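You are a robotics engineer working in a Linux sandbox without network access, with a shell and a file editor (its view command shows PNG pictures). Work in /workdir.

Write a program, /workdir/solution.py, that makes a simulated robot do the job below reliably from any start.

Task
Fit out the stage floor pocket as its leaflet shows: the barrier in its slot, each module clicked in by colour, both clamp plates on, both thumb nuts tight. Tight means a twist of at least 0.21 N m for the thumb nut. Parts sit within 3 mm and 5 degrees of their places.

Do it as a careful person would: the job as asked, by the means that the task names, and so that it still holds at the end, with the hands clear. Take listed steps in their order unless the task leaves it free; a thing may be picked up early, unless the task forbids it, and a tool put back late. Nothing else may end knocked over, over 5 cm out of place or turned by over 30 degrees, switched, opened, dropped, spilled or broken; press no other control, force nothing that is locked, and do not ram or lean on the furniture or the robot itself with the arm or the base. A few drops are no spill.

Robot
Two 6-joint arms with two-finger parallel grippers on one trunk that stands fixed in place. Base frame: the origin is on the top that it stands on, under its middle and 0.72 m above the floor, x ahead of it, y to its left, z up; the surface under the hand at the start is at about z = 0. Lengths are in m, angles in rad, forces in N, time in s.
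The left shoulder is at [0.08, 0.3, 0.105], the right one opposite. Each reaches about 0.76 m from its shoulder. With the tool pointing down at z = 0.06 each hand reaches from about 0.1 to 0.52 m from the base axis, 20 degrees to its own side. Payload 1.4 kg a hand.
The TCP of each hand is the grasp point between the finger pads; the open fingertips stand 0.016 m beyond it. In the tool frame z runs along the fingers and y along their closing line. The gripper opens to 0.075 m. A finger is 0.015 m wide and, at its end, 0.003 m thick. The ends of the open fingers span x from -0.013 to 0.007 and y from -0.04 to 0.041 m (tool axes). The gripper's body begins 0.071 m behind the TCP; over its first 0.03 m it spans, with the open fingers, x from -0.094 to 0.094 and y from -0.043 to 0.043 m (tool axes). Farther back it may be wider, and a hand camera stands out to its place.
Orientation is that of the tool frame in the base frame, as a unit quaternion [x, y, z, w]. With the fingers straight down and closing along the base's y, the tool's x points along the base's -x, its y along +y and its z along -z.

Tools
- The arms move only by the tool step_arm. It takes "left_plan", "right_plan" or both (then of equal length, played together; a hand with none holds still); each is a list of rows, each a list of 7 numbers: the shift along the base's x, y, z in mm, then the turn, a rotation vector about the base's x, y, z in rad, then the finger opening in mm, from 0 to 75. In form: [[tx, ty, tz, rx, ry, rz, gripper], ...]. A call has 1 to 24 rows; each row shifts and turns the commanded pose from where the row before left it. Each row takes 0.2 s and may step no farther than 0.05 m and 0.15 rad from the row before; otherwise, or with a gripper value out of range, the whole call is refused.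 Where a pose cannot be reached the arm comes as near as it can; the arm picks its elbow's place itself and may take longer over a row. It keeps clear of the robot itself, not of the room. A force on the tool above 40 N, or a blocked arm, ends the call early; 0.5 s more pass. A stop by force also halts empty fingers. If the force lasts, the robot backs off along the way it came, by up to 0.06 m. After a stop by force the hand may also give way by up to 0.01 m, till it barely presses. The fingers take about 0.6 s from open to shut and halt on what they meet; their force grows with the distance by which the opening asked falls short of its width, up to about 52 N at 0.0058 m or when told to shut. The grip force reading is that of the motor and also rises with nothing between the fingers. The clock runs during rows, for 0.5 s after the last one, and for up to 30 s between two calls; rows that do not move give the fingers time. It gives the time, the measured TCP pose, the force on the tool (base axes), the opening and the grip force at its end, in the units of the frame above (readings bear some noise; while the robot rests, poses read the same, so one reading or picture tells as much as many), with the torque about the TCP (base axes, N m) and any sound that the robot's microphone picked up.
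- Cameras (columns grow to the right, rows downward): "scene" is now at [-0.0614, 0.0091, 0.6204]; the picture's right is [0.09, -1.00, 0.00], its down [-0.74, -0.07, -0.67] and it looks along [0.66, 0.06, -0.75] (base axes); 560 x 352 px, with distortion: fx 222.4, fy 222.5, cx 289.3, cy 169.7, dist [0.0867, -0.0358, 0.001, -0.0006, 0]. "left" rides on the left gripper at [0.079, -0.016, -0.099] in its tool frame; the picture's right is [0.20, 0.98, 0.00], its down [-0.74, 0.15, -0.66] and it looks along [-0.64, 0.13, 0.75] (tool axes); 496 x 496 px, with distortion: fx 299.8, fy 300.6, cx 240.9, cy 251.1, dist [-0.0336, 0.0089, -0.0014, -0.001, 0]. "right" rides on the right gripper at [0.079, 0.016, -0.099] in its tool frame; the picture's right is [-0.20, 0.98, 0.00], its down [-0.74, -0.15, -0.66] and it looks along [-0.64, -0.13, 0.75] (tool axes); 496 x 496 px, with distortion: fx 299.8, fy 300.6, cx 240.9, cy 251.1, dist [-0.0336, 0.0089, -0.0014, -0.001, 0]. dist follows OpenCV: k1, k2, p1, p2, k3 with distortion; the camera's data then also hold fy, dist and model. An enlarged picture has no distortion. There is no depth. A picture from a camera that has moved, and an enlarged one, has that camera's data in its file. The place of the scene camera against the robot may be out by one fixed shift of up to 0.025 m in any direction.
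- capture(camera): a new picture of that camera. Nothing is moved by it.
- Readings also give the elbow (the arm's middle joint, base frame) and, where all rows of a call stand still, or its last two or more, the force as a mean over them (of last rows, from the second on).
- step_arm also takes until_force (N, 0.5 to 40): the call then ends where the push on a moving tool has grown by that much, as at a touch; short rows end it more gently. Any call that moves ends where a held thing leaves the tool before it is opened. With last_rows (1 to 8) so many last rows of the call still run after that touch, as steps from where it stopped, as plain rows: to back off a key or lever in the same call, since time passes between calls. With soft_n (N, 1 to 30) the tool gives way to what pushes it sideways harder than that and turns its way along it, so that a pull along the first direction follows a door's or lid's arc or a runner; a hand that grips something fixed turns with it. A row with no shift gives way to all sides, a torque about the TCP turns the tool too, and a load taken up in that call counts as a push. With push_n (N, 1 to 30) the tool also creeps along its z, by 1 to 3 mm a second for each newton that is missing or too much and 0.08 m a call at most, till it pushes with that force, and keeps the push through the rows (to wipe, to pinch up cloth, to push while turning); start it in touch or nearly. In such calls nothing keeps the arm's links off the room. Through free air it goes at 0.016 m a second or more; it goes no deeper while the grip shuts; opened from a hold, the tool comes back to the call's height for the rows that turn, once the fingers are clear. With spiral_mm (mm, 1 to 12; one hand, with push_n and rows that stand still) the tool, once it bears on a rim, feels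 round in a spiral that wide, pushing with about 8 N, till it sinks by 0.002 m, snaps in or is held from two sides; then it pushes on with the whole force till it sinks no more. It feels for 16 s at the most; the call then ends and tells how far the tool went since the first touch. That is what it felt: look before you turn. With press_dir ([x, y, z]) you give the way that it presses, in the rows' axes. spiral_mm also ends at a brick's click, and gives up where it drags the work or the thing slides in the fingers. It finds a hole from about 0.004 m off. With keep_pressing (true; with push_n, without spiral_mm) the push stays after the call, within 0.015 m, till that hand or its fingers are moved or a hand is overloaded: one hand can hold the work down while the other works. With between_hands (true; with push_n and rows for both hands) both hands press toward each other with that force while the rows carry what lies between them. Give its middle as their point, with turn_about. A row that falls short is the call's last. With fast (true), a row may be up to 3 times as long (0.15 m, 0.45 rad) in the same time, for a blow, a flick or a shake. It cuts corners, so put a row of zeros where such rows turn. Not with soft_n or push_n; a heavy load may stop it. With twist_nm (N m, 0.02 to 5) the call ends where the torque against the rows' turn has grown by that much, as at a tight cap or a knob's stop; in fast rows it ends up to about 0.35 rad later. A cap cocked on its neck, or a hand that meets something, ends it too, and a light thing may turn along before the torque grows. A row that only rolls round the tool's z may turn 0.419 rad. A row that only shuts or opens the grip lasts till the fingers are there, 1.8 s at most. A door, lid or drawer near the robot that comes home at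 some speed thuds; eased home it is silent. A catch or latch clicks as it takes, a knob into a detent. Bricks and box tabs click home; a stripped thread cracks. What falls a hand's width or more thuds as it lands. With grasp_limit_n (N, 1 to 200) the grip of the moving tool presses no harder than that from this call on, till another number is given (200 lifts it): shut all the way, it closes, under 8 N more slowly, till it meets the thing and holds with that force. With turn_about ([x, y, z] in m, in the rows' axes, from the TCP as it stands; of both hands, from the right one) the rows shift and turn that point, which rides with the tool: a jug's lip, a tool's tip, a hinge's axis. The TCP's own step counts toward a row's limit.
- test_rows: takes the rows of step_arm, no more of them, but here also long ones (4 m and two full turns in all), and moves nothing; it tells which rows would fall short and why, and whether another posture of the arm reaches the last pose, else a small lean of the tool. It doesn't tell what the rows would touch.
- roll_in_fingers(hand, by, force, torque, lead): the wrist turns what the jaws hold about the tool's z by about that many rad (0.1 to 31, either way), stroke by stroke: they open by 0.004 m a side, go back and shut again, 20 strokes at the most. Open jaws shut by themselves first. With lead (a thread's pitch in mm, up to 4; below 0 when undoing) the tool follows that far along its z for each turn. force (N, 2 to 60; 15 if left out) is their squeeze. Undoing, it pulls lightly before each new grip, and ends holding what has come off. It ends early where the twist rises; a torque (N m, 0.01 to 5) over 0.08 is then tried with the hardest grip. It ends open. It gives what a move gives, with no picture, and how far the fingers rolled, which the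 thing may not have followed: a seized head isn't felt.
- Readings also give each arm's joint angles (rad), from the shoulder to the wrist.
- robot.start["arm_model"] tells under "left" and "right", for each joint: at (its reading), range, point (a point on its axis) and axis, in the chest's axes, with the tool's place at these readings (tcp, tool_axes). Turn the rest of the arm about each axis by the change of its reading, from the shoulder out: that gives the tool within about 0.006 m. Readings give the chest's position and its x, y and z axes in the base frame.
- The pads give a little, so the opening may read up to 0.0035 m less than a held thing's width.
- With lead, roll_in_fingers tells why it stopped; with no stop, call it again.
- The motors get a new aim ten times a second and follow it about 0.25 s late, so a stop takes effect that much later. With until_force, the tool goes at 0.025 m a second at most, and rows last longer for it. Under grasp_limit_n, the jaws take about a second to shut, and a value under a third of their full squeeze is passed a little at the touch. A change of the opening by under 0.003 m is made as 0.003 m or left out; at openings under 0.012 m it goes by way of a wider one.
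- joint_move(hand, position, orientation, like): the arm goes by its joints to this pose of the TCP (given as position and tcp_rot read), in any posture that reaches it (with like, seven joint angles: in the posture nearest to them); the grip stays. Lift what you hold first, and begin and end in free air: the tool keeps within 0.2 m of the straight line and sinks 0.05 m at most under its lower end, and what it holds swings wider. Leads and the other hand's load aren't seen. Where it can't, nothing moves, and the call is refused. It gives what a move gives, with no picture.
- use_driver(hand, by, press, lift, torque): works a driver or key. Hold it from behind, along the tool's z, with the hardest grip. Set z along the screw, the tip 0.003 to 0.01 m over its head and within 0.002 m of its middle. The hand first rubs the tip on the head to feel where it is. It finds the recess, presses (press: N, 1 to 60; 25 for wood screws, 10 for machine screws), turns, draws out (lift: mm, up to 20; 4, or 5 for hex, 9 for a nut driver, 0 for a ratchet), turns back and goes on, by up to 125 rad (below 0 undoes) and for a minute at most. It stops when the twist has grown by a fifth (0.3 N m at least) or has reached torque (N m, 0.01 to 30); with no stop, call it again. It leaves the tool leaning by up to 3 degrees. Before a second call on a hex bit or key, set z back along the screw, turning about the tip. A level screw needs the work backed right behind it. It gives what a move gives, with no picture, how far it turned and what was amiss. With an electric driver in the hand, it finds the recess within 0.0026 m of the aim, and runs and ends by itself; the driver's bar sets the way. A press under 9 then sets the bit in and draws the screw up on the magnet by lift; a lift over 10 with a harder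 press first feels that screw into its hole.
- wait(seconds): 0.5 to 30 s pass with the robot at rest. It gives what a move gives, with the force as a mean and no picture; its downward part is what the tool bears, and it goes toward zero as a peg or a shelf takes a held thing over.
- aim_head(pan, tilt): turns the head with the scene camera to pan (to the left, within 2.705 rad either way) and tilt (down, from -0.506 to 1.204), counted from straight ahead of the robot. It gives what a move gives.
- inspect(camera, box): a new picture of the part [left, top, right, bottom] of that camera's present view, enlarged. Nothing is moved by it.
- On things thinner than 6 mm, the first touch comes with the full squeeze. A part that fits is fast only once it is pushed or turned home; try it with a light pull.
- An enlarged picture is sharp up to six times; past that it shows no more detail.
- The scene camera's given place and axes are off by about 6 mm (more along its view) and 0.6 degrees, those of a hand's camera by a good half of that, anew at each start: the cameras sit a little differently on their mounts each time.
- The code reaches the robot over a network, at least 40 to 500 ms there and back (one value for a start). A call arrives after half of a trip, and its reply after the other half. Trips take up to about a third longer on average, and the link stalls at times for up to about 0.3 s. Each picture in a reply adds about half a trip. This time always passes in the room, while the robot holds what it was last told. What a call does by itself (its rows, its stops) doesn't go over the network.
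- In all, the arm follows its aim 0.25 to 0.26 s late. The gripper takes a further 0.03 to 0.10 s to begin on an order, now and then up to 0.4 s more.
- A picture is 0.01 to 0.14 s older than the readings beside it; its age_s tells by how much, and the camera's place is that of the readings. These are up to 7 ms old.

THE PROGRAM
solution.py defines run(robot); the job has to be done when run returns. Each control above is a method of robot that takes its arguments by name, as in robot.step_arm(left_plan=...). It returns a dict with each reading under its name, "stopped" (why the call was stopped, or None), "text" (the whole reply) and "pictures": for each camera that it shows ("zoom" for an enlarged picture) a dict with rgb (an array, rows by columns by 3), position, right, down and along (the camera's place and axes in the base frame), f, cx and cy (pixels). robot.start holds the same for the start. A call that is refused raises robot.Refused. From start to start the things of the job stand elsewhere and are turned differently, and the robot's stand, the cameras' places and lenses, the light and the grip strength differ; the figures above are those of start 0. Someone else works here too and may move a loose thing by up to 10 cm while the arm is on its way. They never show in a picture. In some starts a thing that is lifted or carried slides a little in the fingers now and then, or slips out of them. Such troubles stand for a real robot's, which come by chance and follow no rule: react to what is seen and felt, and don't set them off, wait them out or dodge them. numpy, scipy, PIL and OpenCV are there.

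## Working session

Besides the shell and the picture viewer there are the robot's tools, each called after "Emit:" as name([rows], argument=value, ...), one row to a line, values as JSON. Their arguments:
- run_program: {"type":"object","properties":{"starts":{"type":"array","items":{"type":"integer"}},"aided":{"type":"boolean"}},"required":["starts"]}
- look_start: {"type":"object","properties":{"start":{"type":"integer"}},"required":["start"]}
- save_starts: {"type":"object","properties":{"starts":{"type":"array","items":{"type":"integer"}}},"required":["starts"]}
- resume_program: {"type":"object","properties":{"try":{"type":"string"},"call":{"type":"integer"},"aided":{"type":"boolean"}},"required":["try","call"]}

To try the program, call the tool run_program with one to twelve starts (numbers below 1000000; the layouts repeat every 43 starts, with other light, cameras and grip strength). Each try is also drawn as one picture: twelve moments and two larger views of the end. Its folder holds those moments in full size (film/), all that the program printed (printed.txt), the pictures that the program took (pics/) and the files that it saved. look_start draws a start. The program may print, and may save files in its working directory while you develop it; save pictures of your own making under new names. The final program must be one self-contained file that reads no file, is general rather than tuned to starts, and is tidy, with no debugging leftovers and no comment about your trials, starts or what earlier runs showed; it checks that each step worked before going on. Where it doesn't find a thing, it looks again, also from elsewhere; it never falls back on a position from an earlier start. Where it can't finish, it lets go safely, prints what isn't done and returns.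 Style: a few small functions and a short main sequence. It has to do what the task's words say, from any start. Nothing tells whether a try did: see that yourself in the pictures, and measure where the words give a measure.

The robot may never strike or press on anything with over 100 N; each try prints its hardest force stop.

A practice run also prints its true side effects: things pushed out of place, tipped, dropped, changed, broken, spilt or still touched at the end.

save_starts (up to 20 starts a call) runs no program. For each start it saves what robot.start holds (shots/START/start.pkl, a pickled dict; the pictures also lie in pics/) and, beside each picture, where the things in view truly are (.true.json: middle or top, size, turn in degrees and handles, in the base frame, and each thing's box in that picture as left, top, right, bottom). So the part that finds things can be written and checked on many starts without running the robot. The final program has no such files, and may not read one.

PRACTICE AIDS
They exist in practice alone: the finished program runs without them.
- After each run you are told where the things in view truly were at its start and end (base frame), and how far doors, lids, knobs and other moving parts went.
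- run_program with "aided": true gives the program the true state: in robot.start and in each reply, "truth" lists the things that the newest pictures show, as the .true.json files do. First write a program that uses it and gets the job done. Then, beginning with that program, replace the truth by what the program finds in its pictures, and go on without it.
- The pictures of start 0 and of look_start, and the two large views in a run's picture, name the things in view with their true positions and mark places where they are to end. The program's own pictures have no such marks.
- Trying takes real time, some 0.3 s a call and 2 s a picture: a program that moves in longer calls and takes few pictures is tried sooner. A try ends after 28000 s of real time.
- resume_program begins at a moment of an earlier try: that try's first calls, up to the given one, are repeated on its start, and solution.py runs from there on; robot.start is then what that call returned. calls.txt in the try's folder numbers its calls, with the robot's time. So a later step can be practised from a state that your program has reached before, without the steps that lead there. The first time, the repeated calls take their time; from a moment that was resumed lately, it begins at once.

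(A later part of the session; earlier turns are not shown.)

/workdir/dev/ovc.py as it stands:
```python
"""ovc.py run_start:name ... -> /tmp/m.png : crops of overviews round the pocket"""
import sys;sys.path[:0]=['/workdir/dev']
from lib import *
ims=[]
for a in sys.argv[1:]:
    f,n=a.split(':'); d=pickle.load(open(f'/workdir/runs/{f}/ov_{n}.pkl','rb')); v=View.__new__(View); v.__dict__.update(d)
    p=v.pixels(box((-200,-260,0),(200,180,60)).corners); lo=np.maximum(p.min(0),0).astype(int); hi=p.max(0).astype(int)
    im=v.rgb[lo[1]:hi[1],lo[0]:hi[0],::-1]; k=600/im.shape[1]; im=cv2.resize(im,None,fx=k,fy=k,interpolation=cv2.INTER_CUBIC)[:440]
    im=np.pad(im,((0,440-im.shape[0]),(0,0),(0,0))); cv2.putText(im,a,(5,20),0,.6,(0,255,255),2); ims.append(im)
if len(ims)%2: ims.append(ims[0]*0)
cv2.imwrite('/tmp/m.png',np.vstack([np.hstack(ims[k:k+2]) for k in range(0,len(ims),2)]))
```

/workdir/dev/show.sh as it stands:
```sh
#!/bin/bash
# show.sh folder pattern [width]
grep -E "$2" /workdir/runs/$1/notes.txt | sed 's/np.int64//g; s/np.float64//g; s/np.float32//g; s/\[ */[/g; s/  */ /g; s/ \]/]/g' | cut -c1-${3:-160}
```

```bash
cd /workdir; for f in runs/0[12]*; do [ -f $f/notes.txt ] && (grep -m3 " pocket left" $f/notes.txt | cut -d' ' -f6 ; grep -m3 " pocket right" $f/notes.txt| cut -d' ' -f6) | sed "s|^|$f |"; done | sort -k2 -n | head -30; python3 dev/ovc.py 025_start90:1; dev/show.sh 025_start90 "plan|drag|TROUBLE|found red b|search|spot|look|laid|lost|closed|fallen|askew" 200 | head -90
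```

```text
runs/025_start87 0.40293124
runs/025_start87 0.4911687
runs/025_start87 0.50456667
runs/022_start16 0.55937713
runs/022_start16 0.56027126
runs/019_start1 0.5766363
runs/022_start44 0.5891561
runs/022_start44 0.67064905
runs/019_start1 0.6967846
runs/025_start94 0.82826406
runs/025_start88 0.83713114
runs/015_start0 0.8526314
runs/010_start5 0.8537591
runs/020_start4 0.8540498
runs/011_start5 0.8583034
runs/020_start5 0.8585072
runs/025_start97 0.8590863
runs/025_start90 0.8619715
runs/015_start0 0.86577314
runs/022_start43 0.86719435
runs/022_start15 0.86915016
runs/025_start91 0.87068677
runs/022_start19 0.87401116
runs/017_start3 0.8817931
runs/010_start3 0.8819342
runs/014_start3 0.88241875
runs/019_start3 0.8840289
runs/025_start97 0.88445324
runs/025_start86 0.8854597
runs/025_start87 0.88548887
21 p13 21s found red barrier 0.73445237 [-4.9 -153.3 6. 0. 0. 25.]
50 p19 106s plan red barrier 2 0:4 [0. 0. 24. 0. 0. 0.]
54 p20 116s look 0.83950615 243 0.5713748 [0.38, 0.01]
54 p20 116s spot red barrier 0.5713748 0.82304525 243 [1.63 1.09 -3.26 1.04 -0.23 0.02] [-3.3 -152.2 2.7 1. -0.4 25.]
56 p21 119s look 0.8329118 243 0.54492736 [0.31, 0.02]
56 p21 119s spot red barrier 0.54492736 0.819771 243 [2.36 1.26 -3.54 1.03 -0.62 -0.02] [-2.6 -152.1 2.5 0.9 -0.8 25.]
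58 p21 124s closed 3.10 4.00 51.20 [1.01 0.09 -1.71 -0.17 0.08 -0.18]
65 p22 131s TROUBLE the red barrier has slipped out of the fingers
80 p33 143s CHECKPOINT lost80
80 p33 143s askew red barrier [0.73] [4.3 -101.6 25.6 65. 3.9 8.2]
80 p33 143s fallen seated 1.0 137 -0.10868776 [0.9 -1.2 7.1 4.6 -0.1 -0.1]
80 p33 143s search 0 red barrier 0.72525144 [2.2 -92.4 9.7 65. 3.9 8.2]
80 p33 143s searched red barrier [2.2 -92.4 9.7 65. 3.9 8.2] [4.88 -111.23 18.58] true [-1.6 -117.6 17. 5.9 108.]
84 p33 143s plan red barrier 173 1:114 1:3 [98.3 -185.8 115. 0. 0. -0.1]
90 p34 169s askew red barrier [0.38, 0.03] [-42.9 -94.6 0.2 67.1 2.6 6.6]
90 p34 169s look 0.73846155 195 0.7056739 [0.38]
90 p34 169s spot red barrier 0.7056739 0.761658 193 [-18.54 1.68 -8.45 7.72 -0.79 -1.19] [-16.3 -90.7 1.3 72.7 2. 8.]
91 p34 169s drag red barrier left [-14.2 -110.6 26.5 0. 180. 0.] [43.47 11.65 0.]
102 p35 204s look 0.85424775 187 1.1977715 []
102 p35 204s spot red barrier 1.1977715 0.85855794 187 [-4.11 -2.21 -0.12 13.49 -0.76 0.12] [-20.4 -92.9 1.2 86.1 0.4 9.]
108 p35 217s plan red barrier 122 1:21 0:3 [18.5 -65.6 115. -0. -0. -160.1]
116 p36 232s askew red barrier [0.24] [-28.4 -93.4 1.3 82.3 3.2 7.2]
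116 p36 232s look 0.7808219 73 0.24674049 [0.17, 0.24]
116 p36 232s spot red barrier 0.50 0.78167707 73 [5.34 1.68 -1.43 0.11 -1.04 1.18] [-15.2 -91.2 0.6 89.9 4.8 6.5]
118 p37 241s askew red barrier [0.35] [-21.2 -92.2 -1.7 85.9 1.8 8.7]
118 p37 241s look 0.7586207 87 0.33946785 [0.3, 0.35]
118 p37 241s spot red barrier 0.50 0.80898875 89 [2.95 1.51 1.7 0.31 -2.6 -0.3] [-18. -91.4 3.7 90. 3.4 7.5]
121 p37 255s closed 40.00 42.00 50.90 [-0.88 -1.89 -3.57 0.28 -0.07 0.27]
128 p39 269s plan red barrier 2 0:3 [0. 0. 24. 0. 0. 180.]
132 p40 278s look 0.58916897 136 -0.07000823 []
132 p40 278s TROUBLE the red barrier is not where it was seen
143 p41 306s laid [2.72 -1.43 2.7 0.15 -0.36 -1.1]
167 p52 331s found red barrier 0.8325051 [2.5 -115. 0. -0. -0. 8.3]
167 p52 331s plan red barrier 4 0:7 [0. 0. 24. 0. 0. 0.]
171 p53 347s look 0.30430862 81 0.030458093 [1.18]
171 p53 347s spot red barrier 1.1848855 0.7731156 185 [10.23 30.66 -7.59 89.12 11.23 -1.04] [12.7 -84.3 -7.6 89.7 4.7 5.5]
172 p53 347s drag red barrier left [15.1 -105.2 21. 0. 180. 0.] [90. -0. 0.]
176 p54 356s look 0.82498556 122 1.1089648 []
176 p54 356s spot red barrier 1.1089648 0.8163219 121 [4.29 -4.04 0.68 0.2 -2.02 -0.29] [17. -88.3 2.7 90. 3.3 6.5]
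181 p54 371s dragged [-0.42 -7.46 -6.12 -1.76 -0.07 -0.27] [-7.21 -2.38 2.4]
201 p65 390s found red barrier 1.0076439 [45.2 -92.1 2. 89.9 5.7 5.7]
201 p65 390s TROUBLE no hand gets at the red barrier
201 p65 390s TROUBLE no hand gets at the red barrier
201 p65 390s TROUBLE no hand gets at the red barrier
213 p76 410s TROUBLE no hand gets at the red barrier
213 p76 410s TROUBLE no hand gets at the red barrier
213 p76 410s TROUBLE no hand gets at the red barrier
225 p87 431s TROUBLE no hand gets at the red barrier
225 p87 431s TROUBLE no hand gets at the red barrier
226 p87 431s plan orange module 107 0:84 0:51 0:7 [-217. -140. 17. 69.3 -69.3 -69.3]
230 p88 454s look 0.902496 158 0.9022221 [0.91]
230 p88 454s spot orange module 0.9022221 0.90234953 158 [-0.33 0.27 -0.21 0.39 0.54 0.2] [-204.4 26.2 16.8 90.3 5.9 5.1]
232 p89 458s look 0.8625 160 0.8552313 [0.86]
232 p89 458s spot orange module 0.8552313 0.8805031 159 [-2.01 -0.4 -0.82 -0.14 -0.68 -0.28] [-206.2 25.6 16.2 89.7 4.7 5.8]
234 p89 464s closed 33.20 34.00 51.00 [1.13 -0.16 -1.36 -0.06 -0.08 0.33]
242 p91 478s laid [1.1 -3.09 0.8 -0.52 -0.71 -0.17]
245 p91 483s plan orange module 27 0:52 0:7 [-340. -120. 0. 0. 0. 150.]
251 p92 493s look 0.90510947 137 0.8446629 [0.9]
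251 p92 493s spot orange module 0.8446629 0.9009901 101 [1.29 -2.03 -0.63 -0.97 0.9 -0.57] [-215.2 -145.1 16.4 67.6 -69.5 -69.4]
253 p93 496s look 0.8074074 135 0.7786584 [0.8]
253 p93 496s spot orange module 0.7786584 0.82561946 134 [-0.4 -0.33 0.27 0.06 0.48 -0.41] [-216.9 -143.7 17.3 68.5 -69.6 -70.3]
255 p93 501s closed 33.20 34.00 50.60 [0.77 -1.71 -1.9 -0.38 0.03 0.1]
262 p95 516s laid [2.43 -0.82 -0.75 1.17 -0.73 -0.]
265 p95 521s plan orange module 2 0:7 [-98. 46. 24. -0. -0. -90.]
270 p96 527s look 0.9467456 169 0.8246563 [0.82]
270 p96 527s spot orange module 0.8246563 0.9408284 169 [0.29 2.35 1.44 -0.31 0.94 0.01] [-337.9 -118.7 1.4 1.1 0.7 150.]
272 p97 531s look 0.9041916 167 0.7908295 [0.79]
272 p97 531s spot orange module 0.7908295 0.8982036 167 [0.01 -0.29 -0.45 -0.31 -0.13 0.24] [-338.2 -121.4 -0.5 -0.3 0.4 150.2]
274 p97 537s closed 33.20 34.00 51.10 [0.68 0.91 -0.08 -0.16 0.41 0.14]
294 p101 566s plan white module 82 0:55 0:51 0:13 [-260.1 -88.5 17. 80.9 -46.7 -46.7]
300 p102 578s look 0.9432408 125 0.8190061 [0.82]
300 p102 578s spot white module 0.8190061 0.9363156 125 [-1.09 -0.48 0.44 0.46 -1.21 0.68] [-283.3 -70.1 17.4 41.3 99.2 100.9]
302 p103 582s look 0.8178526 122 0.6516425 [0.65]
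302 p103 582s spot white module 0.6516425 0.8134412 122 [1.84 0.5 -0.62 0.59 -0.37 0.26] [-280.2 -69.3 16.4 42. 99.9 101.2]
304 p103 588s closed 33.20 34.00 51.30 [0.57 -0.02 -2.6 0.08 -0.11 -0.]
311 p105 603s laid [-1.74 -4.04 -0.34 -1.38 0.18 0.25]
315 p105 608s plan white module 16 0:51 0:8 [-260. -40. 0. 0. 0. 120.]
319 p106 613s look 0.8365279 143 0.8176489 [0.77]
319 p106 613s spot white module 0.8176489 0.8181818 143 [-1.04 -2.25 0.64 -1.1 -0.48 0.2] [-262.5 -94.3 17.6 80.3 -47.1 -45.5]
321 p107 617s look 0.9225404 141 0.89372176 [0.89]
321 p107 617s spot white module 0.89372176 0.92531854 142 [1.07 -0.79 0.57 -0.39 -0.28 -0.51] [-260.4 -92.8 17.6 80.7 -47.1 -46.4]
324 p107 624s closed 33.20 34.00 50.70 [-2.32 2.14 0.57 1.08 0.57 -0.22]
331 p109 639s laid [0.44 -2.41 -1.2 0.16 -0.33 -0.13]
334 p109 644s plan white module 2 0:13 [-42. 46. 24. 0. 0. 0.]
340 p110 653s look 0.81780595 120 0.74593174 [0.75]
340 p110 653s spot white module 0.74593174 0.8474207 120 [1.01 2.72 -2.54 -0.81 0.74 -1.77] [-258.5 -40.1 -2.5 0.3 1.3 118.1]
342 p111 657s look 0.90909094 143 0.7842851 [0.77]
342 p111 657s spot white module 0.7842851 0.89915967 119 [0.23 -0.94 2.9 1.47 0.82 1.1] [-259.2 -43.8 2.9 1.8 -1. 119.2]
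344 p111 663s closed 33.20 34.00 50.90 [-0.91 -0.77 -1.89 -0.37 0.21 0.16]
363 p115 692s plan white module 83 1:84 0:88 0:9 [271.5 -20.1 17. 87.8 -23.5 -23.5]
```

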